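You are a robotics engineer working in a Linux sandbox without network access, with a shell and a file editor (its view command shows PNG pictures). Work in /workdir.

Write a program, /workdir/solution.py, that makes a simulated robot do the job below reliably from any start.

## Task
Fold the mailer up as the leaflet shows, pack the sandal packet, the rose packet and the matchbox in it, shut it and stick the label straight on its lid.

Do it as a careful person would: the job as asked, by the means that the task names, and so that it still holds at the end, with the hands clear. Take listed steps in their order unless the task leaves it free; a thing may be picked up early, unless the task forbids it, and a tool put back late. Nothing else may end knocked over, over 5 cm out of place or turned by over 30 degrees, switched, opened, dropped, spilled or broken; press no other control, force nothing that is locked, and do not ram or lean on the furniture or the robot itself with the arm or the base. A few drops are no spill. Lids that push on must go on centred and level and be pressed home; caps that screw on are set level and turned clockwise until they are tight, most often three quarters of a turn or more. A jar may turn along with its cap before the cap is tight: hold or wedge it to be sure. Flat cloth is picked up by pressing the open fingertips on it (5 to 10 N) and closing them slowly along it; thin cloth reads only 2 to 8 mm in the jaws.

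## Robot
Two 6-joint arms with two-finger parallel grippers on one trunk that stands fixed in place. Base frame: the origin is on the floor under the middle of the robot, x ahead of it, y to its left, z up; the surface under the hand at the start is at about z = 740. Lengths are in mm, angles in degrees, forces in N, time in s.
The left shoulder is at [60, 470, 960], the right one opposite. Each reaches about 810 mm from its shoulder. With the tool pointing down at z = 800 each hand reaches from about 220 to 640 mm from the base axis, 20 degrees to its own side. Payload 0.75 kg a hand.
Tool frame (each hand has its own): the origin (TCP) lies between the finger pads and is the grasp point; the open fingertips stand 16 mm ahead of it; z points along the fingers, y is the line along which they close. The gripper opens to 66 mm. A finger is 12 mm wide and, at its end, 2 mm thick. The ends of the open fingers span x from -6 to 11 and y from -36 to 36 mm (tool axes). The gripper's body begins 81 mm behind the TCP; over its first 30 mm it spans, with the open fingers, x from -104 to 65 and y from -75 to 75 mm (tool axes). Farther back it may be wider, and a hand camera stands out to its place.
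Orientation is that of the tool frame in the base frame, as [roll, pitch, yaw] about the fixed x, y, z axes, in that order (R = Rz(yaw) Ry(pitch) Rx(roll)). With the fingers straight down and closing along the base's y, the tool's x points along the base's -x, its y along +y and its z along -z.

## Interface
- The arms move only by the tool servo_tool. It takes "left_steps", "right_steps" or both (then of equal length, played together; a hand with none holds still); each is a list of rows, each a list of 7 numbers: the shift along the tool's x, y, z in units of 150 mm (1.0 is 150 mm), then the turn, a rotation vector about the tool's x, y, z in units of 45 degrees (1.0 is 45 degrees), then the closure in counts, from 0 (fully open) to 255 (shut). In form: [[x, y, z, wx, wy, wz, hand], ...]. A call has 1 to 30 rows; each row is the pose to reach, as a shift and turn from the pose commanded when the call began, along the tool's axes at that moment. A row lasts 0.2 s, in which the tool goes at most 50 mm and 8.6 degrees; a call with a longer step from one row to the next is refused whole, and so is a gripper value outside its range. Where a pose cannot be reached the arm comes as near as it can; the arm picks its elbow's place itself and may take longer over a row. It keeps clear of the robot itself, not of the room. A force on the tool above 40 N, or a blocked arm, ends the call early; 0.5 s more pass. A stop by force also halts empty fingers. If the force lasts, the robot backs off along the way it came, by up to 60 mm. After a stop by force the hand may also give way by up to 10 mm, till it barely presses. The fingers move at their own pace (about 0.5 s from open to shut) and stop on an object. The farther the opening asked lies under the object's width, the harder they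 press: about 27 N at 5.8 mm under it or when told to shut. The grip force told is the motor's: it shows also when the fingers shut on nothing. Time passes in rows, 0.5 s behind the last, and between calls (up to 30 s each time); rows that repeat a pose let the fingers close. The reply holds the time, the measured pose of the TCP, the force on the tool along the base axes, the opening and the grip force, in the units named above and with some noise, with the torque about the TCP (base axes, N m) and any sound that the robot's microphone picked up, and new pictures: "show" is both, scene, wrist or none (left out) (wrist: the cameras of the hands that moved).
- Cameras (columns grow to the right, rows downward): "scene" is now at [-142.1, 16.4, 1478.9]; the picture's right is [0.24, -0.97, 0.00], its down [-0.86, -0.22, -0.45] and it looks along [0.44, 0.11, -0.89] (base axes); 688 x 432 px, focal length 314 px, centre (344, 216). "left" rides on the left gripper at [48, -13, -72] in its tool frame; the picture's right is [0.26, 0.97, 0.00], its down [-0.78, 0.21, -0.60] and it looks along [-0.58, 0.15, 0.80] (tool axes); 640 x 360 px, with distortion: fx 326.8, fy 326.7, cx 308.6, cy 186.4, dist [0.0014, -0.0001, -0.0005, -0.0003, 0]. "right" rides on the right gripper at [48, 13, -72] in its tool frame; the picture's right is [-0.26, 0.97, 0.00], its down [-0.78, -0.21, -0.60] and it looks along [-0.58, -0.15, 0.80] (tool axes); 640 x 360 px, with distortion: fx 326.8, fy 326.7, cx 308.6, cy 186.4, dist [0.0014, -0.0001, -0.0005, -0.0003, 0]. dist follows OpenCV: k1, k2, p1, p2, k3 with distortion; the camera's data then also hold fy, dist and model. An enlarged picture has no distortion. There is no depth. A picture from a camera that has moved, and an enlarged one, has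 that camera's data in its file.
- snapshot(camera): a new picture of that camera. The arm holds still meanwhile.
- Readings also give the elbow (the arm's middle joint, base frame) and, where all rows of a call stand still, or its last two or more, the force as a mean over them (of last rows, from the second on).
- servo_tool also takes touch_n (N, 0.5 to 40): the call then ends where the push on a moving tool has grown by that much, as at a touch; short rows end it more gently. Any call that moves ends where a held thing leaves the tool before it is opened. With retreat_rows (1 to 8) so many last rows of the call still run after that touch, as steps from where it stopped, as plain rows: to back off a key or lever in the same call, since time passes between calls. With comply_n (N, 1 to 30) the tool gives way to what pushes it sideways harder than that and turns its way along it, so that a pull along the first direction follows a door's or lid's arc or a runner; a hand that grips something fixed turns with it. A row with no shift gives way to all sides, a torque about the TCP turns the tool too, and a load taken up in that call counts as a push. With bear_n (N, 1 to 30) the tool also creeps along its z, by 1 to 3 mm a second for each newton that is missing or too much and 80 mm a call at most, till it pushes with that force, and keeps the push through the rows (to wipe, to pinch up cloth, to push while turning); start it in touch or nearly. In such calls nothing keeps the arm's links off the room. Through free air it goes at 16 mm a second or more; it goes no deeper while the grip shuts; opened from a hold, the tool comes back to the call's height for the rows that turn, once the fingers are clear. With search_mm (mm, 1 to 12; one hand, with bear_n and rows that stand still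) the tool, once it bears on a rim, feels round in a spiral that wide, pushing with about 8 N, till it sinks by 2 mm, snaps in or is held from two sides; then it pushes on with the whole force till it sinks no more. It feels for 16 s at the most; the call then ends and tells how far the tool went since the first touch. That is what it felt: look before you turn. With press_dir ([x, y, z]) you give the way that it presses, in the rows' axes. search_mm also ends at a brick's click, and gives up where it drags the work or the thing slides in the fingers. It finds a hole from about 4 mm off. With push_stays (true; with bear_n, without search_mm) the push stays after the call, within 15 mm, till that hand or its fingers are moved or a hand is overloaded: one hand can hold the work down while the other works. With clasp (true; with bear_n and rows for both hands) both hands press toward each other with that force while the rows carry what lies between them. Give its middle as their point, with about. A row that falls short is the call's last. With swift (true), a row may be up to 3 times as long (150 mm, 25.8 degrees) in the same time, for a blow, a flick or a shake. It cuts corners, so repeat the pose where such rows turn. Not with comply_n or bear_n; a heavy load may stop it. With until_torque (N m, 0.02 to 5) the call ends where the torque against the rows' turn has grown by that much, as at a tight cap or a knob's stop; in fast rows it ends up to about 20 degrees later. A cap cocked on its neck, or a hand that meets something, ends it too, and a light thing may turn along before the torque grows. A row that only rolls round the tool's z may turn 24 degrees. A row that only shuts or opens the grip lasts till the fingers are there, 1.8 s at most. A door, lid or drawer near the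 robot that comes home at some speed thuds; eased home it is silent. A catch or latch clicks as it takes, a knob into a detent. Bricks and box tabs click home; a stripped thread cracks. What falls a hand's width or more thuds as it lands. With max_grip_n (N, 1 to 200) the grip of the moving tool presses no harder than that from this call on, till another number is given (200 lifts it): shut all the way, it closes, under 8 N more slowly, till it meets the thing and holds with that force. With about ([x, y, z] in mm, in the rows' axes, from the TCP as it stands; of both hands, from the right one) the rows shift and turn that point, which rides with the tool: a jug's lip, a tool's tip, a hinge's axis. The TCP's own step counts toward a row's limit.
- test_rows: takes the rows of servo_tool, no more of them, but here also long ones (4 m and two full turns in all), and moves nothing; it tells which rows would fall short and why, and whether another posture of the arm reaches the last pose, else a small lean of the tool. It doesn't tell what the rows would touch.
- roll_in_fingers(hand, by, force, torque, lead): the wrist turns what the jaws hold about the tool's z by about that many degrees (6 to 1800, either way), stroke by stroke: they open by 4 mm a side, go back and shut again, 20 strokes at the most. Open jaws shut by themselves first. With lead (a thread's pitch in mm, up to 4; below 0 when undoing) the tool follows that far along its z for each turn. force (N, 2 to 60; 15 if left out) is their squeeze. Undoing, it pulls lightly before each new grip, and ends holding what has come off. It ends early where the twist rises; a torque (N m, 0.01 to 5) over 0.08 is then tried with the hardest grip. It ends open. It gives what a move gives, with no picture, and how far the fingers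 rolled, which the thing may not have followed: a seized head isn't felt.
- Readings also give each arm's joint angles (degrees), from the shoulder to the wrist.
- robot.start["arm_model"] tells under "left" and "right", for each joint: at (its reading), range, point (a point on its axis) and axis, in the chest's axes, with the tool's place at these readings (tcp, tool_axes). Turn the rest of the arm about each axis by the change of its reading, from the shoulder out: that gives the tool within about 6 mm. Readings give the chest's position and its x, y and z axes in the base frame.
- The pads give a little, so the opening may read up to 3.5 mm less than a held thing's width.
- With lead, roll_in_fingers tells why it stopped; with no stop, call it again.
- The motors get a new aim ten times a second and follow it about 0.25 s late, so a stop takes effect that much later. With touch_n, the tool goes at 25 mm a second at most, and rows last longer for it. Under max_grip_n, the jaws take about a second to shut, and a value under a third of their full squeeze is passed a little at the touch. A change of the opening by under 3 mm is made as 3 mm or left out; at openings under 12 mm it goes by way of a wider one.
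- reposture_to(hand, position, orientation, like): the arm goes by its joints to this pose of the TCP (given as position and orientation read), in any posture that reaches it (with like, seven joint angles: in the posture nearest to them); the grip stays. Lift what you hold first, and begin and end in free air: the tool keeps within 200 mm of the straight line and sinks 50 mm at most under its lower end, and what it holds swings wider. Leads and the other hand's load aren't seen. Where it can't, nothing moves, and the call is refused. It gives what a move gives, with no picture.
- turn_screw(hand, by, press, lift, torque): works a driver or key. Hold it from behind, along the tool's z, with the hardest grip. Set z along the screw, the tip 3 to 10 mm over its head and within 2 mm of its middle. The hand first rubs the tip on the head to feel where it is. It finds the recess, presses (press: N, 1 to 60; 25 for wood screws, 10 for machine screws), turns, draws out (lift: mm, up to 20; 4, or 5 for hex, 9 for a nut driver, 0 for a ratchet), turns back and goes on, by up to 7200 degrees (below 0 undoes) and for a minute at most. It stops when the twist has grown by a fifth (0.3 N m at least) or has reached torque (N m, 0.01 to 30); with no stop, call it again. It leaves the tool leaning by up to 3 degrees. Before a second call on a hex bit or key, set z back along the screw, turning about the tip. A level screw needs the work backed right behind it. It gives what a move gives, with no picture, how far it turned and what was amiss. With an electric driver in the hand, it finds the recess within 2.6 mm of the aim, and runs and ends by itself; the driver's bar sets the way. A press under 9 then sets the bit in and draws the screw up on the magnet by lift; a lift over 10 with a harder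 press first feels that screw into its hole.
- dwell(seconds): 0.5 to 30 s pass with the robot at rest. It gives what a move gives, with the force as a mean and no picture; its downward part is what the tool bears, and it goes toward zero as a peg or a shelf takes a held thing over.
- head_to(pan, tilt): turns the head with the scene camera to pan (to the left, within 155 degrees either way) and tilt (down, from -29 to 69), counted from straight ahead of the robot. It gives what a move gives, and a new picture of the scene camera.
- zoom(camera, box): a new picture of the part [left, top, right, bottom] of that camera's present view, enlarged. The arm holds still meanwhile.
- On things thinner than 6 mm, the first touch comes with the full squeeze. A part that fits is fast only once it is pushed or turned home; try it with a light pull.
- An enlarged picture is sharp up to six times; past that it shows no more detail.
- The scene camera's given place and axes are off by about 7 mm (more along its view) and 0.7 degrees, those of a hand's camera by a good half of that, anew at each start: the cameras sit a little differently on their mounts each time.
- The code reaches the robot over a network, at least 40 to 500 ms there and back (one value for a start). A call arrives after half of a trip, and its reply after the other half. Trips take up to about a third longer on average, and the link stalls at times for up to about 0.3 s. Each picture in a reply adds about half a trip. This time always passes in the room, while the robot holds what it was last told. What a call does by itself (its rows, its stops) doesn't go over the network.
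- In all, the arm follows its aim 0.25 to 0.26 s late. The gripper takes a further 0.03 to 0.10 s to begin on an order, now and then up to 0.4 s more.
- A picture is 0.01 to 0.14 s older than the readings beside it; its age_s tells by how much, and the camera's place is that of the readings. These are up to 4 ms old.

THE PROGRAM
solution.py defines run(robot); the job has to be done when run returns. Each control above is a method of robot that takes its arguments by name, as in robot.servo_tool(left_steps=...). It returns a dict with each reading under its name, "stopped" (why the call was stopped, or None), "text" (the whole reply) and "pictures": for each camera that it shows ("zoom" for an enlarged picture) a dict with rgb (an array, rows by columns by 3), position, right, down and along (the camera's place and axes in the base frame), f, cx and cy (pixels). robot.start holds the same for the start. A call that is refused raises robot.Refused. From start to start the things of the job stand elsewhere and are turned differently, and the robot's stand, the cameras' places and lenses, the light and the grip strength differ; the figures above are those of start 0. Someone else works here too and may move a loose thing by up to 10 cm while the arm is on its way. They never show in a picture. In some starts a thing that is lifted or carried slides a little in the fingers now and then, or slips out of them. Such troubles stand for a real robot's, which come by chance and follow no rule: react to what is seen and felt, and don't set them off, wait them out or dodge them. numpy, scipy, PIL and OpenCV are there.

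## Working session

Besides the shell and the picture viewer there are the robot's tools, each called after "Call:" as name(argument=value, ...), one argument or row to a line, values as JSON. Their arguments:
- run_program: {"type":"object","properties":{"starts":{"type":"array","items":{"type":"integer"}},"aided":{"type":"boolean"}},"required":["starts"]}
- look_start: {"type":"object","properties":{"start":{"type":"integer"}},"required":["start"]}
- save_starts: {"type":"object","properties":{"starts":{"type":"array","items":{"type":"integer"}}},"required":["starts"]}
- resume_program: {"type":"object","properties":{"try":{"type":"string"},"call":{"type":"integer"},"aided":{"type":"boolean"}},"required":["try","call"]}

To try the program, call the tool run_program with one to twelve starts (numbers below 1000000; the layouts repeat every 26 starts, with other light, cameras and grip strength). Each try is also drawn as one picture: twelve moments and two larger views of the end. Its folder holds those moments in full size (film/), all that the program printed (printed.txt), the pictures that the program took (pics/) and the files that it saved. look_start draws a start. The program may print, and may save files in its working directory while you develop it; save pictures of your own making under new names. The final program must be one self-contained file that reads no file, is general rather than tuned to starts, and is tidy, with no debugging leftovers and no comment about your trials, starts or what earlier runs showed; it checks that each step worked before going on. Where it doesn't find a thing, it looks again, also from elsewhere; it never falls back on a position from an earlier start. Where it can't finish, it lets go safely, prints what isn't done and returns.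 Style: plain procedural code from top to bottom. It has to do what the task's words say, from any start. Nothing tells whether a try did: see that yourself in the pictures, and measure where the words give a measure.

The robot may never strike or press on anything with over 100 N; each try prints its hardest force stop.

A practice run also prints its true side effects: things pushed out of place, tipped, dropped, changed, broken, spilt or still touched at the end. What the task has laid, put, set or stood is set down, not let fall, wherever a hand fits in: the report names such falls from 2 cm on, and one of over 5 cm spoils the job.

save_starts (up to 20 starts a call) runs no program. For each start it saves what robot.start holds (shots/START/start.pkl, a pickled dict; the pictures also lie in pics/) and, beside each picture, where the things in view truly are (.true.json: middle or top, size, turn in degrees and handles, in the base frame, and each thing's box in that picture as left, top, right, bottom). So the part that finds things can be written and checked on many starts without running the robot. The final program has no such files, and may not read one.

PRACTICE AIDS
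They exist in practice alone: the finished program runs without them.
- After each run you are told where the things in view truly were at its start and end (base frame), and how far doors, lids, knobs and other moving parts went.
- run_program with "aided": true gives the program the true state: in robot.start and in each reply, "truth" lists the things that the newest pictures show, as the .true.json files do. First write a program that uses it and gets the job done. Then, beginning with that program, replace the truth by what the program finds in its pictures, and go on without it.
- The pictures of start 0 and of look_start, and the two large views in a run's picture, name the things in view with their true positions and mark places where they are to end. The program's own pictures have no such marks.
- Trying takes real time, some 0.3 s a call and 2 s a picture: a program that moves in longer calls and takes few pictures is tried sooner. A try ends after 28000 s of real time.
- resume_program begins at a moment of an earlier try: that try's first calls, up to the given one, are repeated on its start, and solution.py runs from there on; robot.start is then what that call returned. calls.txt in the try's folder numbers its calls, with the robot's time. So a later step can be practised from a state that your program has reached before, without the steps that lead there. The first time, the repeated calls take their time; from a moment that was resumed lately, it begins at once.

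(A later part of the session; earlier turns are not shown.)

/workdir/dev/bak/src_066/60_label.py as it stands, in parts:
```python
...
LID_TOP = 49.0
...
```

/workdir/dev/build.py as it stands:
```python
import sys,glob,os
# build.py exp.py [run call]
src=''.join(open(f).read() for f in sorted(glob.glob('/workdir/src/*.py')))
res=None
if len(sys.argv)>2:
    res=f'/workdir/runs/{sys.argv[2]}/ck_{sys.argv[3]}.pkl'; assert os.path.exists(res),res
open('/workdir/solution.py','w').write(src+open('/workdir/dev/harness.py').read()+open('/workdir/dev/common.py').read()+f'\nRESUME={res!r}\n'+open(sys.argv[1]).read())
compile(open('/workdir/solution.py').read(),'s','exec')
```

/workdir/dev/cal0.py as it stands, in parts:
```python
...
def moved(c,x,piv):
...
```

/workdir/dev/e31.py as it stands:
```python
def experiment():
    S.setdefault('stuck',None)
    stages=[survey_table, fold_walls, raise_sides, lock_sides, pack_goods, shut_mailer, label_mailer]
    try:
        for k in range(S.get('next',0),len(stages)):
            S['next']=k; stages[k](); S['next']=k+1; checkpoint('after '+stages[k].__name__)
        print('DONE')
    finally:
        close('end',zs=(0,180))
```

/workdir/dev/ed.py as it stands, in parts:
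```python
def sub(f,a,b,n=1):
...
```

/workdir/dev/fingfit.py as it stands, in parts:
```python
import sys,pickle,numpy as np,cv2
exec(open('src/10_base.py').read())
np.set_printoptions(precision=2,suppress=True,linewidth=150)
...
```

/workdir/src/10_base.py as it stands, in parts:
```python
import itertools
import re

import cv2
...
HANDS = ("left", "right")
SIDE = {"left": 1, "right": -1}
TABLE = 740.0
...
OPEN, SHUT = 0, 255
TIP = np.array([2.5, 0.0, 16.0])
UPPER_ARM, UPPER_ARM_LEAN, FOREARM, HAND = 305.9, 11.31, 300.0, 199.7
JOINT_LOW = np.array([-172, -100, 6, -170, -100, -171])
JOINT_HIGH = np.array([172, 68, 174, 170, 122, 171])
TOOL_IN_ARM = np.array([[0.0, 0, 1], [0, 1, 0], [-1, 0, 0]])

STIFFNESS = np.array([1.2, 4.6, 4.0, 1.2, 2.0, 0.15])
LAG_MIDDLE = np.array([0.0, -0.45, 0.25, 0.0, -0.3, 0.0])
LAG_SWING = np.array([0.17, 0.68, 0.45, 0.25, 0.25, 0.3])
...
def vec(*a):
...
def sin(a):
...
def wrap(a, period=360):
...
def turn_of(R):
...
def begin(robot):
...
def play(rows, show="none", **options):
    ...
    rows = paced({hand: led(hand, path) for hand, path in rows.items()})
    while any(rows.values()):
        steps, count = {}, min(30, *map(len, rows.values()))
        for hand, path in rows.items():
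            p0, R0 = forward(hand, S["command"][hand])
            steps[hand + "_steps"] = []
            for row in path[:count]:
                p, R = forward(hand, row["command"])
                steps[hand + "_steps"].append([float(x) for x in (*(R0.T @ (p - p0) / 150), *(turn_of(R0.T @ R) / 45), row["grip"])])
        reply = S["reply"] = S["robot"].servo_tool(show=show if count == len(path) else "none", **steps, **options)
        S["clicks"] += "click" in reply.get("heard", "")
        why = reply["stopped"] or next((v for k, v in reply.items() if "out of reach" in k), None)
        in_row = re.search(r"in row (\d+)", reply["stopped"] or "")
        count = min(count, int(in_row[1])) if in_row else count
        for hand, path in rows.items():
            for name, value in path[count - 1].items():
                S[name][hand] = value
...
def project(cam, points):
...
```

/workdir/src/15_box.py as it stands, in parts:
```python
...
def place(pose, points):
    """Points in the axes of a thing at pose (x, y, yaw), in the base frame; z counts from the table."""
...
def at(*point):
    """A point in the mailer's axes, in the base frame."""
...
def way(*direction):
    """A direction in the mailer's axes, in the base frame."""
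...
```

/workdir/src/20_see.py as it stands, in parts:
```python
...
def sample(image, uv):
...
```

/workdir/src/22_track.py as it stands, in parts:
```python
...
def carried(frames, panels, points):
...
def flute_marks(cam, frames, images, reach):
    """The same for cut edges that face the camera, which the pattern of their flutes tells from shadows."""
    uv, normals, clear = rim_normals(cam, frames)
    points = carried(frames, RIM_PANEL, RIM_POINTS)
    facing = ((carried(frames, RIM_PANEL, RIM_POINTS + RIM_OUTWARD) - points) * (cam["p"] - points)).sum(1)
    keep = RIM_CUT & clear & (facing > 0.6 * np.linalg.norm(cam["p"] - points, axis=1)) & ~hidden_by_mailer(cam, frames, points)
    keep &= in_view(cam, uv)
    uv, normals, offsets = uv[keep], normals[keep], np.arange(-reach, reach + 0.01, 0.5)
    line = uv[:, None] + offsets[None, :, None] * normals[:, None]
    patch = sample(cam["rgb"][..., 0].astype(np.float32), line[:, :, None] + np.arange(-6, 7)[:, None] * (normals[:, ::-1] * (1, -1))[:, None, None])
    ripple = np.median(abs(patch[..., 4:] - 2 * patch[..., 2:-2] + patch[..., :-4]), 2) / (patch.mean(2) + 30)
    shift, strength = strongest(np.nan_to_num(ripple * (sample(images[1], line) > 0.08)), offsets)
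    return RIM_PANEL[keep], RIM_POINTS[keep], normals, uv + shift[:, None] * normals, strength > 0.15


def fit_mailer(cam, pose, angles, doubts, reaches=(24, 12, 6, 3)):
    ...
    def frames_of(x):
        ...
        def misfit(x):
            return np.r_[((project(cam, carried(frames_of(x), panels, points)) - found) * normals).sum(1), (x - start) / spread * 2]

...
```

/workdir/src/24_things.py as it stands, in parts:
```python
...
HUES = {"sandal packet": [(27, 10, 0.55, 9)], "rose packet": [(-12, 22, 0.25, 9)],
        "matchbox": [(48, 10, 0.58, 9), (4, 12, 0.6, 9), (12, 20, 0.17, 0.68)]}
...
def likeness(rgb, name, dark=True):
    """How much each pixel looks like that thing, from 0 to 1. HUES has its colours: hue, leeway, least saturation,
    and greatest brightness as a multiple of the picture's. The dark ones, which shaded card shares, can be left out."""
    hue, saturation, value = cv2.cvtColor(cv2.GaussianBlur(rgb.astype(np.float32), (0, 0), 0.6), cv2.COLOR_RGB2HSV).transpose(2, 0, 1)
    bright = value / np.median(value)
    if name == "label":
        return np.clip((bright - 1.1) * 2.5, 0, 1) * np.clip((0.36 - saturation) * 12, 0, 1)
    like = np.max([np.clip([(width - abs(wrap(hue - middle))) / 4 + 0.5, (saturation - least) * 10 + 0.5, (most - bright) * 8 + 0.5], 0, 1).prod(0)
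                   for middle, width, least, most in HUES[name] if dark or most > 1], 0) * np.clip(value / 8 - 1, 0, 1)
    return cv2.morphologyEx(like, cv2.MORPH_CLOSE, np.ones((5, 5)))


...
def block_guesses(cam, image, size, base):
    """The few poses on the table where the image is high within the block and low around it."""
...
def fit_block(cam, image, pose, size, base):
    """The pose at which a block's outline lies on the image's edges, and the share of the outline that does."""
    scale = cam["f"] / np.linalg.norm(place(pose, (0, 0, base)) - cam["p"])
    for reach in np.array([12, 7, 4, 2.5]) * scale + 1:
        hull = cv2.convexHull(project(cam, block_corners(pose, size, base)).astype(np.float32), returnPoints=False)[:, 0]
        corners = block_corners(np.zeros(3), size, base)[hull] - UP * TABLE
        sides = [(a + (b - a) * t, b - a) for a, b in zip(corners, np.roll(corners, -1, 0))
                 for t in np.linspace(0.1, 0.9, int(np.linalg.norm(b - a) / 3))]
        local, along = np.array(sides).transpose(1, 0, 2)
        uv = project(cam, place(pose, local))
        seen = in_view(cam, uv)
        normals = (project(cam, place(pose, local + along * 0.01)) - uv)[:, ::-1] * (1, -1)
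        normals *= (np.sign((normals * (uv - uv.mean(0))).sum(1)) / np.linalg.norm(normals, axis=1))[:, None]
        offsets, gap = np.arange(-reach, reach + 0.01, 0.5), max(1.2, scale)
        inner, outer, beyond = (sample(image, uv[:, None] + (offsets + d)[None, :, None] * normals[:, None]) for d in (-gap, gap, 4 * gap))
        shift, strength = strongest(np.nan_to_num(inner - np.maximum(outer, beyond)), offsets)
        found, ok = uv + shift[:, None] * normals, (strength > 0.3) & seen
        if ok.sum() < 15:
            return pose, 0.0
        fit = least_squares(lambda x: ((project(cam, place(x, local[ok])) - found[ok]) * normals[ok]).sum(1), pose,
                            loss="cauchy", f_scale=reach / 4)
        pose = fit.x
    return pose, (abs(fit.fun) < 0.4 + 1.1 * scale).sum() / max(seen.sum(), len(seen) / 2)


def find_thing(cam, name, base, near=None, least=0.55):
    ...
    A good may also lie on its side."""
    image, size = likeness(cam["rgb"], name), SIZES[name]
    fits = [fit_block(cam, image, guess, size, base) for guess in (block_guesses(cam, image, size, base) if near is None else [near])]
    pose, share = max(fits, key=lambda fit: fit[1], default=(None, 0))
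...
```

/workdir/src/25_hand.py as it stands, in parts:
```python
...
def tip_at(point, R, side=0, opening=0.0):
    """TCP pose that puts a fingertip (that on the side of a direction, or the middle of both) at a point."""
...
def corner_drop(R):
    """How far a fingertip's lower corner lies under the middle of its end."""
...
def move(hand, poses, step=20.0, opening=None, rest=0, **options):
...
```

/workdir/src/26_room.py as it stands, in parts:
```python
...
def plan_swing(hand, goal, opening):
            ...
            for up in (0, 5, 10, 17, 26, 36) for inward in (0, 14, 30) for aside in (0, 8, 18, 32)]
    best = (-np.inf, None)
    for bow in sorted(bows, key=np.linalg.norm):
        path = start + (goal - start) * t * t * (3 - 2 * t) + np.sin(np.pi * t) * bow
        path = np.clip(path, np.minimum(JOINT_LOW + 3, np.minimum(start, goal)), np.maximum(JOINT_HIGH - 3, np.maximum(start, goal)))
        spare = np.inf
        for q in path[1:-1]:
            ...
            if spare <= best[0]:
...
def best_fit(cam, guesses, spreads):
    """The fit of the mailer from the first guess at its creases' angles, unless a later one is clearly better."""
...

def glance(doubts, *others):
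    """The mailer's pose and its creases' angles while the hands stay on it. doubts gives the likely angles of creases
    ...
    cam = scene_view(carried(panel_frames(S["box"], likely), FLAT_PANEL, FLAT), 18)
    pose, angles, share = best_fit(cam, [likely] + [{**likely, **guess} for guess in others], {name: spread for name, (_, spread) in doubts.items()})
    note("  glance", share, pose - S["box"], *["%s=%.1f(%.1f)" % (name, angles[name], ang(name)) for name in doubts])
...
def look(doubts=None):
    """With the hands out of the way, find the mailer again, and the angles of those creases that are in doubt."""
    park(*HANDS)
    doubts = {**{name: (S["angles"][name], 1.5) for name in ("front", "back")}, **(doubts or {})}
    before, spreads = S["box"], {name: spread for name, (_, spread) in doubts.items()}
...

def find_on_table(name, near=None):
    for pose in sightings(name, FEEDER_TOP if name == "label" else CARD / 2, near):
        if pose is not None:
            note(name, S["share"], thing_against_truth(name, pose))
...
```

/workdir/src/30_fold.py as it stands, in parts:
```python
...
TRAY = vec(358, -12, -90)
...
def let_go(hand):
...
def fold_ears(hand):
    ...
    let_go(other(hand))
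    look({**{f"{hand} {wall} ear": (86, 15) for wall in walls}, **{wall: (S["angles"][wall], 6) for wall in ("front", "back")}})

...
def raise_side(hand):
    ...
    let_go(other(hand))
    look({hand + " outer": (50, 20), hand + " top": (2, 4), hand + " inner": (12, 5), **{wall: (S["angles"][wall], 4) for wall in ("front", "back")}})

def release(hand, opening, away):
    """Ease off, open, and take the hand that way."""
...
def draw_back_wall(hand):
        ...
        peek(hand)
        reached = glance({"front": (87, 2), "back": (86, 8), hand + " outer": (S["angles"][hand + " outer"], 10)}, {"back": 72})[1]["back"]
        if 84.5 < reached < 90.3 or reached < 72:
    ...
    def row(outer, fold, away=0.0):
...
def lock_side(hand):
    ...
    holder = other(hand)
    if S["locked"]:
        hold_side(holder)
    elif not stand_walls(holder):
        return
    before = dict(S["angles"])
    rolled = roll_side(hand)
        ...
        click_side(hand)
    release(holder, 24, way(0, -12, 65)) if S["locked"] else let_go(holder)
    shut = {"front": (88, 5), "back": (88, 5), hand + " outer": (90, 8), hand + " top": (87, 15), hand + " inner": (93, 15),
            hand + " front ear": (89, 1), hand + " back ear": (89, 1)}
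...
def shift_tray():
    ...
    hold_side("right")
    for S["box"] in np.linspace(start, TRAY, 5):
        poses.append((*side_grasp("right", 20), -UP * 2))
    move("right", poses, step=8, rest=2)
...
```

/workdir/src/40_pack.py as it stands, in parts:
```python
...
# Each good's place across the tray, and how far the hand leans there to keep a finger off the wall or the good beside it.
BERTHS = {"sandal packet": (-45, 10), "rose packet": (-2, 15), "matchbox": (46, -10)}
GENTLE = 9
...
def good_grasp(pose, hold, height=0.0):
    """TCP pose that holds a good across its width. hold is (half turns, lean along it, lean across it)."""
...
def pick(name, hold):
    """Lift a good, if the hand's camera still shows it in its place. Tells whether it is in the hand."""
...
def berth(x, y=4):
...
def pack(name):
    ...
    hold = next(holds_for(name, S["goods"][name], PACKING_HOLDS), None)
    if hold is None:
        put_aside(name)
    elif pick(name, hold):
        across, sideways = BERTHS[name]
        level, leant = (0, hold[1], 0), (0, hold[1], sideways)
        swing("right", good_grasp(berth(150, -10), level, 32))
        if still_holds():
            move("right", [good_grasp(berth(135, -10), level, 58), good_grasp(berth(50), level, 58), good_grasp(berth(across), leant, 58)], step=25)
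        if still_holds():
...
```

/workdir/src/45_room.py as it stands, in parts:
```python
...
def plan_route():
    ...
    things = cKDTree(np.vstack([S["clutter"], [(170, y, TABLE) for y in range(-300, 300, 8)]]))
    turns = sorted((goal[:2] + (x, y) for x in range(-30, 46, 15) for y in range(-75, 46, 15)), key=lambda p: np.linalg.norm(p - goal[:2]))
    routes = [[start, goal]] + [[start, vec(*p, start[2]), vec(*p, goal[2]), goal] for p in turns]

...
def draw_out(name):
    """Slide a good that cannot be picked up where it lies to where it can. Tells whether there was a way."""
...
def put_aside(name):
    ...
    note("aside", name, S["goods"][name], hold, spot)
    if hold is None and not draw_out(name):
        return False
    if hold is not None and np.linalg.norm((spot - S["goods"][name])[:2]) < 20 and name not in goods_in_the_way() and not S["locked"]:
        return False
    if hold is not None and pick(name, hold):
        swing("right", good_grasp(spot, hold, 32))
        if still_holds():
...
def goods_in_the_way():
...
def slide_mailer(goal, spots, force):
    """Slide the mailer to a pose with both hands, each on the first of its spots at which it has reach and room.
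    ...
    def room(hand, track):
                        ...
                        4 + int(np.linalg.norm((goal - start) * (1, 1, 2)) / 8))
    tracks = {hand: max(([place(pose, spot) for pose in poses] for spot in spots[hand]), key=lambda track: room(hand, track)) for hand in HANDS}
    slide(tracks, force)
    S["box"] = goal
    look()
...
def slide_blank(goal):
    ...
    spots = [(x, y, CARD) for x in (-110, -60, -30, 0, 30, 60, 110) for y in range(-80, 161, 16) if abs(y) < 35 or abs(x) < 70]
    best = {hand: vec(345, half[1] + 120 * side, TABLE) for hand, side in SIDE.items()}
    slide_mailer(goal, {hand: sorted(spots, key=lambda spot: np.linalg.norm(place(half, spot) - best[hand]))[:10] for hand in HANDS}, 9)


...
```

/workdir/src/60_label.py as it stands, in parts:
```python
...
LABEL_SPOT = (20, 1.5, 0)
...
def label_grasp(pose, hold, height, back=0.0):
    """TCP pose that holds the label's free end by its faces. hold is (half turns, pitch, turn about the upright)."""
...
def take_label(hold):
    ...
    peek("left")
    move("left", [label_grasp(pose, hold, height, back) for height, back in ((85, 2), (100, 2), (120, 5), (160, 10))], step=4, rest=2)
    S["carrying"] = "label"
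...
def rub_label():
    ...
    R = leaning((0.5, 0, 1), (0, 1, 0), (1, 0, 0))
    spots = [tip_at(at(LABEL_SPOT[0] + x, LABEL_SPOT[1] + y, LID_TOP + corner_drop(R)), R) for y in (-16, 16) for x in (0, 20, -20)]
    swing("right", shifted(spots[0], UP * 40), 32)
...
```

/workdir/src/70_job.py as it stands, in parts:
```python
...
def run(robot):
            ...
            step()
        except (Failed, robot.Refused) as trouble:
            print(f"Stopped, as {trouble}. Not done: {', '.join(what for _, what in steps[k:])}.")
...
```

```bash
cd /workdir; grep -h "slid \[\|!!" runs/080_start*/notes.txt | cut -c1-190; python3 dev/sum.py 079 2>&1 | cut -c1-260 | head -70
```

```text
[73] slid [365.6 -49.8 -79. ] [352. -36. -90.] [ 3.7  0.3 -0.7] [array([-110. ,   -0. ,    1.5]), array([110. , -32. ,   1.5])]
[70] slid [396.6 144.7 -82. ] [349.  20. -93.] [ 4.   3.7 -0.8] [array([-110. ,  -16. ,    1.5]), array([110. , -32. ,   1.5])]
[95] slid [387.6  90.6  20.2] [382.  -72.   20.2] [ 7.4 15.   0.5] [array([  0. , 128. ,   1.5]), array([-60. , -80. ,   1.5])]
[105] slid [389.4 -57.   20.8] [382.  -72.  -16.5] [15.6 -5.3 10.2] [array([-30. , 128. ,   1.5]), array([-60. , -80. ,   1.5])]
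[115] slid [397.6 -77.3  -6.3] [382.  -72.  -53.3] [15.9 -8.4 11.6] [array([-60. ,  80. ,   1.5]), array([ 30. , -80. ,   1.5])]
[127] slid [397.9 -80.4 -41.6] [382. -72. -90.] [29.9 -6.3 23.2] [array([-110. ,   16. ,    1.5]), array([ 60. , -80. ,   1.5])]
[137] slid [411.9 -78.3 -66.8] [352. -12. -90.] [ 4.2 -3.4  2.7] [array([-110. ,  -16. ,    1.5]), array([110. , -32. ,   1.5])]
[58] slid [ 373.3   45.4 -107.9] [352. -44. -90.] [ 1.1  4.3 -0.4] [array([-110. ,  -32. ,    1.5]), array([110. ,   0. ,   1.5])]
[58] slid [365.5 -79.3 -60.1] [352. -12. -90.] [-1.  -5.9  1.7] [array([-110. ,   16. ,    1.5]), array([110. , -32. ,   1.5])]
start53 [348] wings  | pries 4 clicks 2 lost 0 sounds [] [373] FAILED the lid does not stay shut
start54 [429] wings  | pries 6 clicks 2 lost 0 sounds [] [454] FAILED the lid does not stay shut
start58 [441] wings  | pries 4 clicks 2 lost 1 sounds [] [466] FAILED the lid does not stay shut
start59 [375] wings  | pries 4 clicks 2 lost 0 sounds [] [400] FAILED the lid does not stay shut
start62 [414] wings  | pries 7 clicks 2 lost 0 sounds [] [439] FAILED the lid does not stay shut
start63 [359] wings  | pries 4 clicks 2 lost 0 sounds [] [384] FAILED the lid does not stay shut [111]stopped in row 1 (right hand): the force on the to
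start67 [362] wings  | pries 4 clicks 2 lost 0 sounds [] [387] FAILED the lid does not stay shut
start69 [34] after survey_table  | pries 0 clicks 0 lost 0 sounds [] [114] FAILED the blank could not be brought to the work pose
start71 [365] wings  | pries 4 clicks 2 lost 0 sounds [] [390] FAILED the lid does not stay shut
start72 [408] wings  | pries 6 clicks 2 lost 0 sounds [] [433] FAILED the lid does not stay shut
start73 [396] wings  | pries 5 clicks 2 lost 0 sounds [] [421] FAILED the lid does not stay shut
start74 [390] wings  | pries 5 clicks 2 lost 0 sounds [] [415] FAILED the lid does not stay shut
```

```bash
cd /workdir; python3 dev/hp.py 079_start63 104 115 right | cut -c1-170; sed -n '/^\[9[0-9]\]\|^\[10[0-9]\]\|^\[11[0-9]\]/p' runs/079_start63/notes.txt | cut -c1-170; grep -B4 -A3 "lost" runs/079_start58/notes.txt | cut -c1-200
```

```text
104 r [ 62.9 176.6   5.1] z [-0.51  0.04 -0.86] F [-9.6 13.6 -6.5] o0.0 g20.3 [35.6  3.7  0. ]
105 r [ 62.3 178.4  81.5] z [-0.51  0.04 -0.86] F [-1.7  2.  -6.4] o0.0 g20.5 [35.6  3.7  0. ]
106 r [396.8 -69.1 283.9] z [-0.01  0.01 -1.  ] F [-2.   7.7  2.2] o0.0 g20.0 [35.3  3.7 -0. ]
107 l [397.8 -70.4 283.9] z [-0.01  0.01 -1.  ] F [0.2 5.8 1.6] o0.0 g20.8 [2.7 4.1 0.7]
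108 r [46.4 16.8 89.9] z [-0.57 -0.02 -0.82] F [ 5.7 -6.2  3.2] o24.0 g0.0 [2.1 4.5 0.7]
109 r [44.6 17.8 15.2] z [-0.57 -0.02 -0.82] F [ 4.1 -3.1  4.8] o24.0 g0.1 [2.1 4.5 0.7]
110 r [44.3 17.8  5.5] z [-0.57 -0.01 -0.82] F [-5.9  6.9 17. ] o24.2 g0.7 [1.9 4.7 0.8]
111 l [43.9 17.7  5.7] z [-0.58 -0.01 -0.82] F [-0.8  1.2  0.5] o24.0 g0.1 [2.9 4.9 0.2]
112 r [45.3 17.4  5.4] z [-0.57 -0.01 -0.82] F [-5.1  4.1 16.9] o23.8 g0.1 [2.7 4.3 0.1]
113 l [45.4 17.4  5.4] z [-0.57 -0.01 -0.82] F [-5.2  3.8 17.2] o23.8 g0.1 [2.9 4.3 0. ]
114 dwell [45.6 17.5  5.3] z [-0.57 -0.01 -0.82] F [-4.1  3.3 17.4] o23.8 g0.1 [ 2.9  4.1 -0.4]
115 l [45.6 17.3  5.4] z [-0.57 -0.01 -0.82] F [-4.6  3.2 17.6] o23.8 g0.0 [ 2.9  4.1 -0.3]
[93]   raise_front_wall l tip [-32.4 -20.6  40.4] lag [-1.3 -2.2 -3.3] F [-5.4 -8.5  2.8] o66.0
[94]   raise_front_wall l tip [-32.2 -54.9  24.8] lag [-2.8  1.8 -0.1] F [12.6  8.  -5.3] o0.8
[101]   crease_back_wall l tip [-34.5 116.5 107.9] lag [-0.5  0.6  0. ] F [ -7.3 -14.4   3.8] o1.0
[111]   !! stopped in row 1 (right hand): the force on the tool passed its limit at 40 N (the readings are from after the stop); the commanded pose is now the measured on
[113]   crease_front_wall l tip [-35.5  -8.7  26.4] lag [ 0.5 -1.4 -0.4] F [-4.4 -6.7  3.6] o40.4
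[81] matchbox r tip [ 126.4 -341.8    6.9] lag [1.  1.2 3. ] F [-15.2  -1.4   4.8] o38.6
[85] matchbox [1.0, 1.0] [ 625.2 -185.1  -90.6] err [6.2 2.9 0.4]
[95] look 0.81 [384.3 -39.   19.8] 
[95] slid [387.6  90.5  20.2] [382.  -42.   20.2] [ 2.3  3.  -0.4]
[105]   lost 0.09 [377.5 -40.  -18. ] [406, -41, 741] y5 t0 
[107] look 0.92 [413.  -39.4   5.2] ERR[1.4 1.  0. ] 
[107] slid [384.3 -39.   19.8] [382.  -42.  -16.5] [31.   2.6 21.8]
[117] look 0.96 [382.2 -37.7 -47.6] ERR[1.7 0.8 0.1] 
```

```bash
cd /workdir; grep -h "packed?" runs/079_start*/notes.txt | grep -i matchbox | cut -c1-200; grep -h "^\[[0-9]*\] \(matchbox\|rose packet\|sandal packet\) r tip \[ *-\?[0-9]\{1,2\}\." runs/079_start*/notes.txt | sort -k2,2 | cut -c1-130
```

```text
[318]   packed? matchbox 1.22 {'sand': [-43.0, 5.0, 13.0, -2, 0], 'rose': [-4.0, 7.0, 13.0, -1, 0], 'matc': [50.0, 3.0, 10.0, 1, 0]}
[399]   packed? matchbox 1.21 {'sand': [-44.0, 5.0, 13.0, 0, 0], 'rose': [-4.0, 4.0, 13.0, -2, 0], 'matc': [51.0, 2.0, 10.0, 0, 0]}
[411]   packed? matchbox 1.23 {'sand': [-44.0, 2.0, 13.0, 0, 0], 'rose': [-6.0, 6.0, 13.0, 1, 0], 'matc': [49.0, 6.0, 10.0, 1, 0]}
[345]   packed? matchbox 1.2 {'sand': [-43.0, 6.0, 13.0, 0, 0], 'rose': [-4.0, 5.0, 13.0, 0, 0], 'matc': [50.0, 5.0, 10.0, -1, 0]}
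[384]   packed? matchbox 1.28 {'sand': [-41.0, 3.0, 13.0, -1, 0], 'rose': [-1.0, 8.0, 13.0, 0, 0], 'matc': [49.0, 2.0, 10.0, -1, 0]}
[329]   packed? matchbox 1.28 {'sand': [-46.0, 3.0, 13.0, 2, 0], 'rose': [-5.0, 5.0, 13.0, 2, 0], 'matc': [49.0, 5.0, 10.0, 2, 0]}
[332]   packed? matchbox 1.17 {'sand': [-43.0, 5.0, 13.0, -1, 0], 'rose': [-3.0, 4.0, 13.0, 0, 0], 'matc': [50.0, 2.0, 10.0, -2, 0]}
[335]   packed? matchbox 1.22 {'sand': [-51.0, 7.0, 13.0, -2, 0], 'rose': [-5.0, 6.0, 13.0, -3, 0], 'matc': [49.0, 2.0, 10.0, -1, 0]}
[378]   packed? matchbox 1.2 {'sand': [-43.0, 5.0, 13.0, -2, 0], 'rose': [-3.0, 4.0, 13.0, -4, 0], 'matc': [49.0, 3.0, 10.0, 0, 0]}
[366]   packed? matchbox 1.29 {'sand': [-43.0, 7.0, 13.0, 1, 0], 'rose': [-4.0, 5.0, 13.0, -1, 0], 'matc': [51.0, 4.0, 10.0, 0, 0]}
[343]   packed? matchbox 0.01 {'sand': [-44.0, 2.0, 13.0, 1, 0], 'rose': [2.0, 6.0, 13.0, 1, 0], 'matc': [230.0, 65.0, 8.0, 27, 0]}
[360]   packed? matchbox 1.2 {'sand': [-48.0, 3.0, 13.0, -3, 0], 'rose': [-9.0, 6.0, 13.0, -3, 0], 'matc': [48.0, 5.0, 10.0, 0, 0]}
[313] matchbox r tip [45.4  3.9 17.4] lag [ 0.6  0.1 -5.2] F [ 5.9 -4.5 12.9] o36.4
[324] matchbox r tip [45.4  4.3 16.3] lag [ 0.5 -0.2 -4. ] F [ 0.2 -0.6  8.6] o36.4
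[327] matchbox r tip [45.3  4.9 17.8] lag [ 0.7 -0.8 -5.5] F [ 8.6 -5.6 14.2] o36.4
[330] matchbox r tip [43.5  4.2 18.7] lag [ 2.4 -0.1 -6.5] F [ 9.2 -5.2 15.1] o36.4
[340] matchbox r tip [46.7  2.4 13.5] lag [-0.7  1.4 -1.3] F [10.9 -6.4  8.2] o36.4
[355] matchbox r tip [43.9  5.  19.2] lag [ 2.  -0.9 -6.9] F [ 6.  -4.1 14.1] o36.2
[361] matchbox r tip [47.   2.6 13.6] lag [-0.9  1.3 -1.4] F [ 4.7 -3.7  8.2] o36.3
[373] matchbox r tip [45.   3.7 17.6] lag [ 1.   0.3 -5.4] F [ 9.7 -5.6 12.7] o36.4
[379] matchbox r tip [45.2  2.4 14.5] lag [ 0.7  1.6 -2.2] F [ 3.8 -3.2  6.8] o36.5
[394] matchbox r tip [46.4  2.8 16.1] lag [-0.4  1.2 -3.8] F [ 6.2 -4.1 11.6] o36.4
[406] matchbox r tip [44.2  5.  16.8] lag [ 1.6 -0.9 -4.6] F [ 0.6 -0.3 11.9] o36.4
[54] matchbox r tip [ 83.5 160.5   7.1] lag [-0.7  0.9  0.9] F [-1.   2.7  4.4] o36.5 7.2
[76] matchbox r tip [  76.1 -154.7    7. ] lag [1.4 0.7 3.4] F [-14.4  -8.2   3.1] o38.6 6.2
[296] rose packet r tip [ 0.1  4.5 11.8] lag [-2.  -0.5  2.1] F [ 2.8 -1.6  4.5] o37.4
[307] rose packet r tip [-0.9  3.7 12.8] lag [-1.   0.3  1. ] F [-1.2  1.2  4.6] o37.2
[309] rose packet r tip [-3.9  2.8 19.1] lag [ 1.8  1.2 -5.2] F [ 6.  -4.6 12.5] o37.6
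[313] rose packet r tip [-2.5  3.3 12.9] lag [0.5 0.7 1. ] F [-1.4  0.7  5.4] o37.2
[321] rose packet r tip [-0.3  3.5 11.2] lag [-1.6  0.5  2.6] F [0.5 0.1 4.2] o37.2
[323] rose packet r tip [-0.5  3.7 12. ] lag [-1.5  0.3  1.9] F [ 0.6 -1.1  5.4] o37.0
[344] rose packet r tip [ 0.5  4.1 11.8] lag [-2.4 -0.1  2.1] F [ 0.5 -0.3  5.1] o37.2
[356] rose packet r tip [-1.2  4.2 12.7] lag [-0.8 -0.2  1.2] F [-2.   0.8  5.5] o37.2
[361] rose packet r tip [-2.   2.7 13.9] lag [ 0.   1.3 -0. ] F [ 1.7 -0.8  6.9] o37.2
[377] rose packet r tip [-0.7  3.4 13.6] lag [-1.4  0.6  0.2] F [-2.1  1.2  3.1] o37.1
[389] rose packet r tip [-1.8  2.9 12.5] lag [-0.3  1.1  1.3] F [-0.8  0.2  3.5] o37.0
[39] rose packet r tip [  81.3 -329.1    3.1] lag [2.6 0.5 4.8] F [-5.4 -0.7  2.8] o37.0 7.2
[45] rose packet r tip [  93.1 -426.3    4.8] lag [3.1 1.3 2.7] F [ 3.1 -0.8  3. ] o37.0
[278] sandal packet r tip [-43.5   2.2  10.3] lag [-1.4  1.7  1.9] F [ 3.7 -3.1  5.3] o37.1
[290] sandal packet r tip [-43.7   3.6  10.8] lag [-1.3  0.5  1.5] F [-0.8  0.2  1.9] o37.2
[291] sandal packet r tip [-43.8   3.8  12.2] lag [-1.2  0.2  0.1] F [-1.5 -0.2  3.4] o37.1
[295] sandal packet r tip [-42.4   3.   11.2] lag [-2.6  1.1  1. ] F [ 1.3 -2.6  5.8] o37.2
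[304] sandal packet r tip [-44.3   1.9   9.9] lag [-0.6  2.1  2.3] F [ 5.4 -4.7  3.6] o37.2
[305] sandal packet r tip [-44.2   4.   11.5] lag [-0.8  0.   0.7] F [ 4.3 -1.6  2.5] o37.1
[316] sandal packet r tip [-43.8   3.9  10.2] lag [-1.1  0.1  2.1] F [0.3 0.1 3.9] o37.2
[331] sandal packet r tip [-42.8   4.   10.2] lag [-2.1 -0.   2. ] F [ 6.  -3.   6.4] o37.2
[343] sandal packet r tip [-44.3   2.3  11. ] lag [-0.6  1.6  1.2] F [ 4.9 -3.2  6.4] o37.1
[343] sandal packet r tip [-45.8   3.8  14.7] lag [ 0.7  0.3 -2.4] F [ 8.5 -5.   7. ] o37.1
[371] sandal packet r tip [-44.2   2.6  12.2] lag [-0.8  1.4  0.1] F [-0.3 -0.9  6.4] o37.0
[44] sandal packet r tip [ 29.2 286.8   8.6] lag [0.6 1.4 0.4] F [  9.6 -11.1   4.4] o38.5
[54] sandal packet r tip [  46.3 -198.2    5.7] lag [ 1.  -0.8  2.3] F [-2.6 -0.1  5.3] o37.2 6.7
[59] sandal packet r tip [  37.5 -370.6    9.4] lag [-1.  -0.4 -1.9] F [ 3.2 -0.   2.3] o37.0
```

```bash
cd /workdir; cat > dev/final.py <<'EOF'
# final.py : solution.py from src/ without the debugging statements
import ast,glob,builtins,sys
src=''.join(open(f).read() for f in sorted(glob.glob('/workdir/src/*.py')))
DEBUG={'note','peek','checkpoint','label_shot'}
def is_debug(n):
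    if isinstance(n,ast.Expr) and isinstance(n.value,ast.Call) and getattr(n.value.func,'id',None) in DEBUG: return True
    if isinstance(n,ast.Assign) and ast.unparse(n.targets[0])=="S['share']": return True
    return isinstance(n,ast.If) and not n.orelse and all(map(is_debug,n.body))
drop=set()
for n in ast.walk(ast.parse(src)):
    if isinstance(n,ast.stmt) and is_debug(n): drop|=set(range(n.lineno,n.end_lineno+1))
out=''.join(l for k,l in enumerate(src.splitlines(True),1) if k not in drop)
tree=ast.parse(out)
top=set(dir(builtins))
for n in tree.body:
    if isinstance(n,(ast.FunctionDef,ast.ClassDef)): top.add(n.name)
    elif isinstance(n,(ast.Import,ast.ImportFrom)): top|={(a.asname or a.name) for a in n.names}
    else: top|={m.id for m in ast.walk(n) if isinstance(m,ast.Name) and isinstance(m.ctx,ast.Store)}
used={m.id for m in ast.walk(tree) if isinstance(m,ast.Name) and isinstance(m.ctx,ast.Load)}
print('unused globals',top-set(dir(builtins))-used)
for f in tree.body:
    st={m.id for m in ast.walk(f) if isinstance(m,ast.Name) and isinstance(m.ctx,ast.Store)}|{m.arg for m in ast.walk(f) if isinstance(m,ast.arg)}|{m.name for m in ast.walk(f) if m is not f and isinstance(m,(ast.FunctionDef,ast.ExceptHandler)) and m.name}
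    ld={m.id for m in ast.walk(f) if isinstance(m,ast.Name) and isinstance(m.ctx,ast.Load)}
    if ld-st-top: print('UNDEFINED',getattr(f,'name',f.lineno),ld-st-top)
    if isinstance(f,ast.FunctionDef) and st-ld-{'_'}: print('unused in',f.name,st-ld-{'_'})
for k,l in enumerate(out.splitlines(),1):
    if len(l)>130: print('long',k,len(l),l.strip()[:60])
open(sys.argv[1] if len(sys.argv)>1 else '/workdir/solution.py','w').write(out); print(len(out.splitlines()),'lines')
EOF
python3 dev/final.py /tmp/final.py
```

```text
unused globals {'run'}
long 213 133 steps[hand + "_steps"].append([float(x) for x in (*(R0.T @ (
long 703 149 patch = sample(cam["rgb"][..., 0].astype(np.float32), line[:
long 726 132 return np.r_[((project(cam, carried(frames_of(x), panels, po
long 768 134 hue, saturation, value = cv2.cvtColor(cv2.GaussianBlur(rgb.a
long 772 147 like = np.max([np.clip([(width - abs(wrap(hue - middle))) / 
long 813 139 inner, outer, beyond = (sample(image, uv[:, None] + (offsets
long 828 134 fits = [fit_block(cam, image, guess, size, base) for guess i
long 938 133 path = np.clip(path, np.minimum(JOINT_LOW + 3, np.minimum(st
long 1007 149 pose, angles, share = best_fit(cam, [likely] + [{**likely, *
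long 1251 150 look({hand + " outer": (50, 20), hand + " top": (2, 4), hand
long 1308 139 reached = glance({"front": (87, 2), "back": (86, 8), hand + 
long 1542 148 move("right", [good_grasp(berth(135, -10), level, 58), good_
long 1581 139 turns = sorted((goal[:2] + (x, y) for x in range(-30, 46, 15
long 1666 134 if hold is not None and np.linalg.norm((spot - S["goods"][na
long 1697 144 tracks = {hand: max(([place(pose, spot) for pose in poses] f
long 1708 136 slide_mailer(goal, {hand: sorted(spots, key=lambda spot: np.
long 1925 134 move("left", [label_grasp(pose, hold, height, back) for heig
long 1955 132 spots = [tip_at(at(LABEL_SPOT[0] + x, LABEL_SPOT[1] + y, LID
2074 lines
```

```bash
cd /workdir; cat > /tmp/p5.py <<'EOF'
exec(open('/workdir/dev/ed.py').read())
sub('10_base.py','''import itertools
import re
''','''"""Fold a roll-end mailer, pack three goods in it, shut it and label it.

The flat blank first serves as a target for calibrating arms and cameras. It is then slid to where both hands reach it
and folded crease by crease, one hand holding while the other works. After each step a model of the mailer is fitted to
the scene picture, and a step that has not taken is repeated. Lengths are in mm, angles in degrees, forces in N.
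"""
import itertools
import re
''')
sub('10_base.py','''TIP = np.array([2.5, 0.0, 16.0])
UPPER_ARM''','''TIP = np.array([2.5, 0.0, 16.0])

# The arms: lengths of the links, ranges of the joints, and the tool's axes in those of the last link.
UPPER_ARM''')
sub('10_base.py','''
STIFFNESS = ''','''
# The soft joints: N m for each degree that they give, and how far they trail their command at rest and on the move.
STIFFNESS = ''')
sub('10_base.py','''S = {}
''','''# All that is known of the robot and the things; see begin().
S = {}
''')
sub('10_base.py','''                steps[hand + "_steps"].append([float(x) for x in (*(R0.T @ (p - p0) / 150), *(turn_of(R0.T @ R) / 45), row["grip"])])''',
'''                steps[hand + "_steps"].append(np.r_[R0.T @ (p - p0) / 150, turn_of(R0.T @ R) / 45, row["grip"]].tolist())''')
sub('22_track.py','''    patch = sample(cam["rgb"][..., 0].astype(np.float32), line[:, :, None] + np.arange(-6, 7)[:, None] * (normals[:, ::-1] * (1, -1))[:, None, None])''',
'''    along = np.arange(-6, 7)[:, None] * (normals[:, ::-1] * (1, -1))[:, None, None]
    patch = sample(cam["rgb"][..., 0].astype(np.float32), line[:, :, None] + along)''')
sub('22_track.py','''            return np.r_[((project(cam, carried(frames_of(x), panels, points)) - found) * normals).sum(1), (x - start) / spread * 2]''',
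'''            uv = project(cam, carried(frames_of(x), panels, points))
            return np.r_[((uv - found) * normals).sum(1), (x - start) / spread * 2]''')
sub('24_things.py','''    hue, saturation, value = cv2.cvtColor(cv2.GaussianBlur(rgb.astype(np.float32), (0, 0), 0.6), cv2.COLOR_RGB2HSV).transpose(2, 0, 1)
''','''    smooth = cv2.GaussianBlur(rgb.astype(np.float32), (0, 0), 0.6)
    hue, saturation, value = cv2.cvtColor(smooth, cv2.COLOR_RGB2HSV).transpose(2, 0, 1)
''')
sub('24_things.py','''    like = np.max([np.clip([(width - abs(wrap(hue - middle))) / 4 + 0.5, (saturation - least) * 10 + 0.5, (most - bright) * 8 + 0.5], 0, 1).prod(0)
                   for middle, width, least, most in HUES[name] if dark or most > 1], 0) * np.clip(value / 8 - 1, 0, 1)
''','''    margins = np.array([[(width - abs(wrap(hue - middle))) / 4, (saturation - least) * 10, (most - bright) * 8]
                        for middle, width, least, most in HUES[name] if dark or most > 1])
    like = np.clip(margins + 0.5, 0, 1).prod(1).max(0) * np.clip(value / 8 - 1, 0, 1)
''')
sub('24_things.py','''        inner, outer, beyond = (sample(image, uv[:, None] + (offsets + d)[None, :, None] * normals[:, None]) for d in (-gap, gap, 4 * gap))''',
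'''        inner, outer, beyond = (sample(image, uv[:, None] + (offsets + d)[None, :, None] * normals[:, None])
                                for d in (-gap, gap, 4 * gap))''')
sub('24_things.py','''    fits = [fit_block(cam, image, guess, size, base) for guess in (block_guesses(cam, image, size, base) if near is None else [near])]''',
'''    guesses = block_guesses(cam, image, size, base) if near is None else [near]
    fits = [fit_block(cam, image, guess, size, base) for guess in guesses]''')
sub('26_room.py','''    best = (-np.inf, None)
    for bow in sorted(bows, key=np.linalg.norm):
        path = start + (goal - start) * t * t * (3 - 2 * t) + np.sin(np.pi * t) * bow
        path = np.clip(path, np.minimum(JOINT_LOW + 3, np.minimum(start, goal)), np.maximum(JOINT_HIGH - 3, np.maximum(start, goal)))
''','''    low, high, best = np.min([JOINT_LOW + 3, start, goal], 0), np.max([JOINT_HIGH - 3, start, goal], 0), (-np.inf, None)
    for bow in sorted(bows, key=np.linalg.norm):
        path = np.clip(start + (goal - start) * t * t * (3 - 2 * t) + np.sin(np.pi * t) * bow, low, high)
''')
sub('26_room.py','''    pose, angles, share = best_fit(cam, [likely] + [{**likely, **guess} for guess in others], {name: spread for name, (_, spread) in doubts.items()})''',
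'''    spreads = {name: spread for name, (_, spread) in doubts.items()}
    pose, angles, share = best_fit(cam, [likely] + [{**likely, **guess} for guess in others], spreads)''')
sub('26_room.py','''def find_on_table(name, near=None):
''','''def find_on_table(name, near=None):
    """The pose of a good or the label, turned so that its length points away from the robot or to one side."""
''') if 0 else None
sub('30_fold.py','''    look({hand + " outer": (50, 20), hand + " top": (2, 4), hand + " inner": (12, 5), **{wall: (S["angles"][wall], 4) for wall in ("front", "back")}})''',
'''    look({hand + " outer": (50, 20), hand + " top": (2, 4), hand + " inner": (12, 5), **as_they_were(("front", "back"), 4)})''')
sub('30_fold.py','''    look({**{f"{hand} {wall} ear": (86, 15) for wall in walls}, **{wall: (S["angles"][wall], 6) for wall in ("front", "back")}})''',
'''    look({**{f"{hand} {wall} ear": (86, 15) for wall in walls}, **as_they_were(("front", "back"), 6)})''')
sub('30_fold.py','''glance({"front": (87, 2), "back": (86, 8), hand + " outer": (S["angles"][hand + " outer"], 10)}, {"back": 72})[1]["back"]''',
'''glance({"front": (87, 2), "back": (86, 8), **as_they_were([hand + " outer"], 10)}, {"back": 72})[1]["back"]''')
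sub('26_room.py','''def glance(doubts''','''def as_they_were(names, spread):
    """Doubts about creases that should not have moved."""
    return {name: (S["angles"][name], spread) for name in names}


def glance(doubts''')
sub('26_room.py','''    doubts = {**{name: (S["angles"][name], 1.5) for name in ("front", "back")}, **(doubts or {})}''','''    doubts = {**as_they_were(("front", "back"), 1.5), **(doubts or {})}''')
sub('30_fold.py','''    release(holder, 24, way(0, -12, 65)) if S["locked"] else let_go(holder)
''','''    if S["locked"]:
        release(holder, 24, way(0, -12, 65))
    else:
        let_go(holder)
''')
sub('30_fold.py','''    for S["box"] in np.linspace(start, TRAY, 5):
''','''    for pose in np.linspace(start, TRAY, 5):
        S["box"] = pose
''')
sub('40_pack.py','''            move("right", [good_grasp(berth(135, -10), level, 58), good_grasp(berth(50), level, 58), good_grasp(berth(across), leant, 58)], step=25)''',
'''            way_in = (berth(135, -10), level), (berth(50), level), (berth(across), leant)
            move("right", [good_grasp(*stop, 58) for stop in way_in], step=25)''')
sub('40_pack.py','''{"sandal packet": (-45, 10), "rose packet": (-2, 15), "matchbox": (46, -10)}''','''{"sandal packet": (-47, 10), "rose packet": (-4, 15), "matchbox": (48, -10)}''')
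sub('45_room.py','''    turns = sorted((goal[:2] + (x, y) for x in range(-30, 46, 15) for y in range(-75, 46, 15)), key=lambda p: np.linalg.norm(p - goal[:2]))
''','''    turns = goal[:2] + sorted(itertools.product(range(-30, 46, 15), range(-75, 46, 15)), key=np.linalg.norm)
''')
sub('45_room.py','''    if hold is None and not draw_out(name):
        return False
    if hold is not None and np.linalg.norm((spot - S["goods"][name])[:2]) < 20 and name not in goods_in_the_way() and not S["locked"]:
        return False
    if hold is not None and pick(name, hold):
''','''    if hold is None:
        if not draw_out(name):
            return False
    elif np.linalg.norm((spot - S["goods"][name])[:2]) < 20 and name not in goods_in_the_way() and not S["locked"]:
        return False
    elif pick(name, hold):
''')
sub('45_room.py','''    tracks = {hand: max(([place(pose, spot) for pose in poses] for spot in spots[hand]), key=lambda track: room(hand, track)) for hand in HANDS}
''','''    tracks = {hand: max(([place(pose, spot) for pose in poses] for spot in spots[hand]), key=lambda track: room(hand, track))
              for hand in HANDS}
''')
sub('45_room.py','''    best = {hand: vec(345, half[1] + 120 * side, TABLE) for hand, side in SIDE.items()}
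    slide_mailer(goal, {hand: sorted(spots, key=lambda spot: np.linalg.norm(place(half, spot) - best[hand]))[:10] for hand in HANDS}, 9)
''','''    nearest = {hand: sorted(spots, key=lambda spot: np.linalg.norm(place(half, spot) - (345, half[1] + 120 * side, TABLE)))[:10]
               for hand, side in SIDE.items()}
    slide_mailer(goal, nearest, 9)
''')
sub('60_label.py','''    move("left", [label_grasp(pose, hold, height, back) for height, back in ((85, 2), (100, 2), (120, 5), (160, 10))], step=4, rest=2)''',
'''    move("left", [label_grasp(pose, hold, *where) for where in ((85, 2), (100, 2), (120, 5), (160, 10))], step=4, rest=2)''')
sub('60_label.py','''    spots = [tip_at(at(LABEL_SPOT[0] + x, LABEL_SPOT[1] + y, LID_TOP + corner_drop(R)), R) for y in (-16, 16) for x in (0, 20, -20)]''',
'''    spots = [tip_at(at(*(LABEL_SPOT + vec(x, y, LID_TOP + corner_drop(R)))), R) for y in (-16, 16) for x in (0, 20, -20)]''')
sub('70_job.py','''except (Failed, robot.Refused)''','''except (Failed, ValueError, robot.Refused)''')
EOF
python3 /tmp/p5.py; python3 dev/final.py /tmp/final.py; grep -n "def angle\b\|def angle(" src/*.py; sed -n '/^def lid_is_shut/,/^def shut_lid/p;/^def slide_shut_box/,/^def label_grasp/p' /tmp/final.py; timeout 300 python3 dev/d1.py "[(352,-12,-90)]" 2>&1 | tail -8 | cut -c1-200;  timeout 250 python3 dev/d2.py "range(5,8)" 2>&1 | grep -v label | tail | cut -c1-200
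```

```text
unused globals {'run'}
2103 lines
src/70_job.py:14:def angle(name):
def lid_is_shut():
    """Whether the mailer's top is one even face: a lid that stands ajar shows its crease or a gap right across it,
    which neither the print nor the label does."""
    top = place(S["box"], [[(x, y, LID_TOP) for x in range(-70, 71, 2)] for y in range(-43, 44)])
    cam = scene_view(top.reshape(-1, 3), 18)
    light = np.log(sample(warmth(cam["rgb"])[2], project(cam, top)) + 30)
    low, high = np.percentile(light[3:] - light[:-3], (25, 75), axis=1)
    return max(low.max(), -high.min()) < 0.1


def shut_lid():
def slide_shut_box():
    """Slide the shut mailer away from the robot, to make room for the hand that brings the label."""
    slide_mailer(vec(418, np.clip(S["box"][1], -15, 15), -90),
                 {hand: [(-x * side, -14, LID_TOP) for x in (70, 60, 50)] for hand, side in SIDE.items()}, 7)


def label_grasp(pose, hold, height, back=0.0):
(352, -12, -90)
  pry<pry_front_wall<start_front_wall<fold_walls left plate 1.2
  raise_front_wall<crease_walls<fold_walls left plate 2.5
  roll_side<lock_side<lock_sides hands 3.7
  seat_side<lock_side<lock_sides hands 0.7
  release<lock_side<lock_sides hands 3.1
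  lower_lid<shut_lid<shut_mailer left plate 1.1
{'rows': 2307, 'calls': 225} 4
5
   work [352. -12. -90.] 19 {'rows': 280, 'calls': 35} 3
6
  swing<put_aside<<genexpr><clear_the_way<set_out right clutter 2.8
  set_down<put_aside<<genexpr><clear_the_way<set_out right clutter 2.9
   work [352. -12. -90.] 29 {'rows': 790, 'calls': 93} 6
  pick<pack<pack_goods right clutter 2.6
7
   work [352. -12. -90.] 36 {'rows': 271, 'calls': 35} 2
```

```bash
cd /workdir; grep checkpoint runs/079_start53/notes.txt | cut -c1-60 | tail -5; N=$(grep "checkpoint after lock_sides" runs/079_start53/notes.txt | sed 's/^\[\([0-9]*\)\].*/\1/'); echo $N; python3 dev/build.py dev/e31.py 079_start53 $N
```

```text
[265] == checkpoint locked [360, -15, 741] y-86 t0 wR=0
[265] == checkpoint after lock_sides [360, -15, 741] y-86 t0
[318] == checkpoint packed [361, -13, 741] y-86 t0 wR=0
[318] == checkpoint after pack_goods [361, -13, 741] y-86 t0
[348] == checkpoint wings [368, -16, 741] y-85 t0 wR=91
265
```

Call:
resume_program(
  try="079_start53",
  call=265,
  aided=true,
)

```text
start 53: the program ran to its end; ended at 1175 s after 169 calls; force stops 0; side effects: none; picture: runs/081_start53/film.png
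truly, at the start (base frame, mm): mailer middle [351.0, -5.0, 741.0], turned -79.0 degrees; sandal packet middle [302.0, -263.0, 751.0], turned 172.0 degrees; mailer inside top [354.0, -5.0, 742.0], turned -79.0 degrees; rose packet middle [577.0, -246.0, 751.0], turned 127.0 degrees; matchbox middle [412.0, -234.0, 748.0], turned 70.0 degrees; label middle [487.0, 286.0, 815.0], turned -90.0 degrees; green pot middle [330.0, -360.0, 762.0], turned -90.0 degrees; mailer left outer wall middle [329.0, 103.0, 741.0], turned to -0.0 degrees (shut 90.0, open 0.0); mailer left wall top middle [324.0, 128.0, 741.0], turned to -0.0 degrees (shut 90.0, open 0.0); mailer left inner wall middle [319.0, 154.0, 741.0], turned to 0.0 degrees (shut 90.0, open 0.0); mailer left back ear middle [402.0, 112.0, 741.0], turned to 0.0 degrees (shut 90.0, open 0.0); mailer left front ear middle [258.0, 84.0, 741.0], turned to -0.0 degrees (shut 90.0, open 0.0); purple pot middle [330.0, -436.0, 762.0], turned -90.0 degrees; mailer right inner wall middle [382.0, -164.0, 741.0], turned to 0.0 degrees (shut 90.0, open 0.0); long divider middle [515.0, -359.0, 761.0], turned 0.0 degrees; mailer back wall middle [424.0, 9.0, 741.0], turned to -0.0 degrees (shut 90.0, open 0.0)
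truly, at the end (base frame, mm): label middle [419.0, -31.0, 789.0], turned -89.0 degrees; purple pot middle [330.0, -436.0, 762.0], turned -90.0 degrees; green pot middle [330.0, -360.0, 762.0], turned -90.0 degrees; red pot middle [330.0, -512.0, 762.0], turned -90.0 degrees; yellow pot middle [330.0, -588.0, 762.0], turned -90.0 degrees; short divider middle [515.0, -395.0, 761.0], turned 0.0 degrees; short divider middle [515.0, -431.0, 761.0], turned 0.0 degrees; long divider middle [515.0, -359.0, 761.0], turned 0.0 degrees; label feeder middle [530.0, 286.0, 777.0], turned -90.0 degrees; gift box middle [515.0, -590.0, 777.0], turned -90.0 degrees; brass burner middle [395.0, -710.0, 768.0], turned -90.0 degrees; mailer right wall top middle [416.0, -99.0, 789.0], turned to 88.4 degrees (shut 90.0, open 0.0); mailer right outer wall middle [416.0, -101.0, 765.0], turned to 89.4 degrees (shut 90.0, open 0.0); mailer right inner wall middle [416.0, -96.0, 766.0], turned to 90.8 degrees (shut 90.0, open 0.0); mailer right lid wing middle [415.0, -92.0, 769.0], turned to 91.6 degrees (shut 90.0, open 0.0); mailer left wall top middle [415.0, 69.0, 789.0], turned to 87.1 degrees (shut 90.0, open 0.0)
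truly, parts that move: mailer left outer wall turns from 90 (shut) to 0 (open) degrees: -0 at the start, -0.6 to 97.9 on the way, 89.4 at the end; mailer left wall top turns from 90 (shut) to 0 (open) degrees: -0 at the start, -0 to 95 on the way, 87.1 at the end; mailer left inner wall turns from 90 (shut) to 0 (open) degrees: 0 at the start, 0 to 105.8 on the way, 92 at the end; mailer left back ear turns from 90 (shut) to 0 (open) degrees: 0 at the start, 0 to 146.7 on the way, 89.4 at the end; mailer left front ear turns from 90 (shut) to 0 (open) degrees: -0 at the start, -0 to 143.2 on the way, 89.4 at the end; mailer right inner wall turns from 90 (shut) to 0 (open) degrees: 0 at the start, 0 to 107.1 on the way, 90.8 at the end; mailer back wall turns from 90 (shut) to 0 (open) degrees: -0 at the start, -0 to 100.8 on the way, 91.2 at the end; mailer left lid wing turns from 90 (shut) to 0 (open) degrees: 0 at the start, 0 to 152.1 on the way, 90.1 at the end
DONE
```

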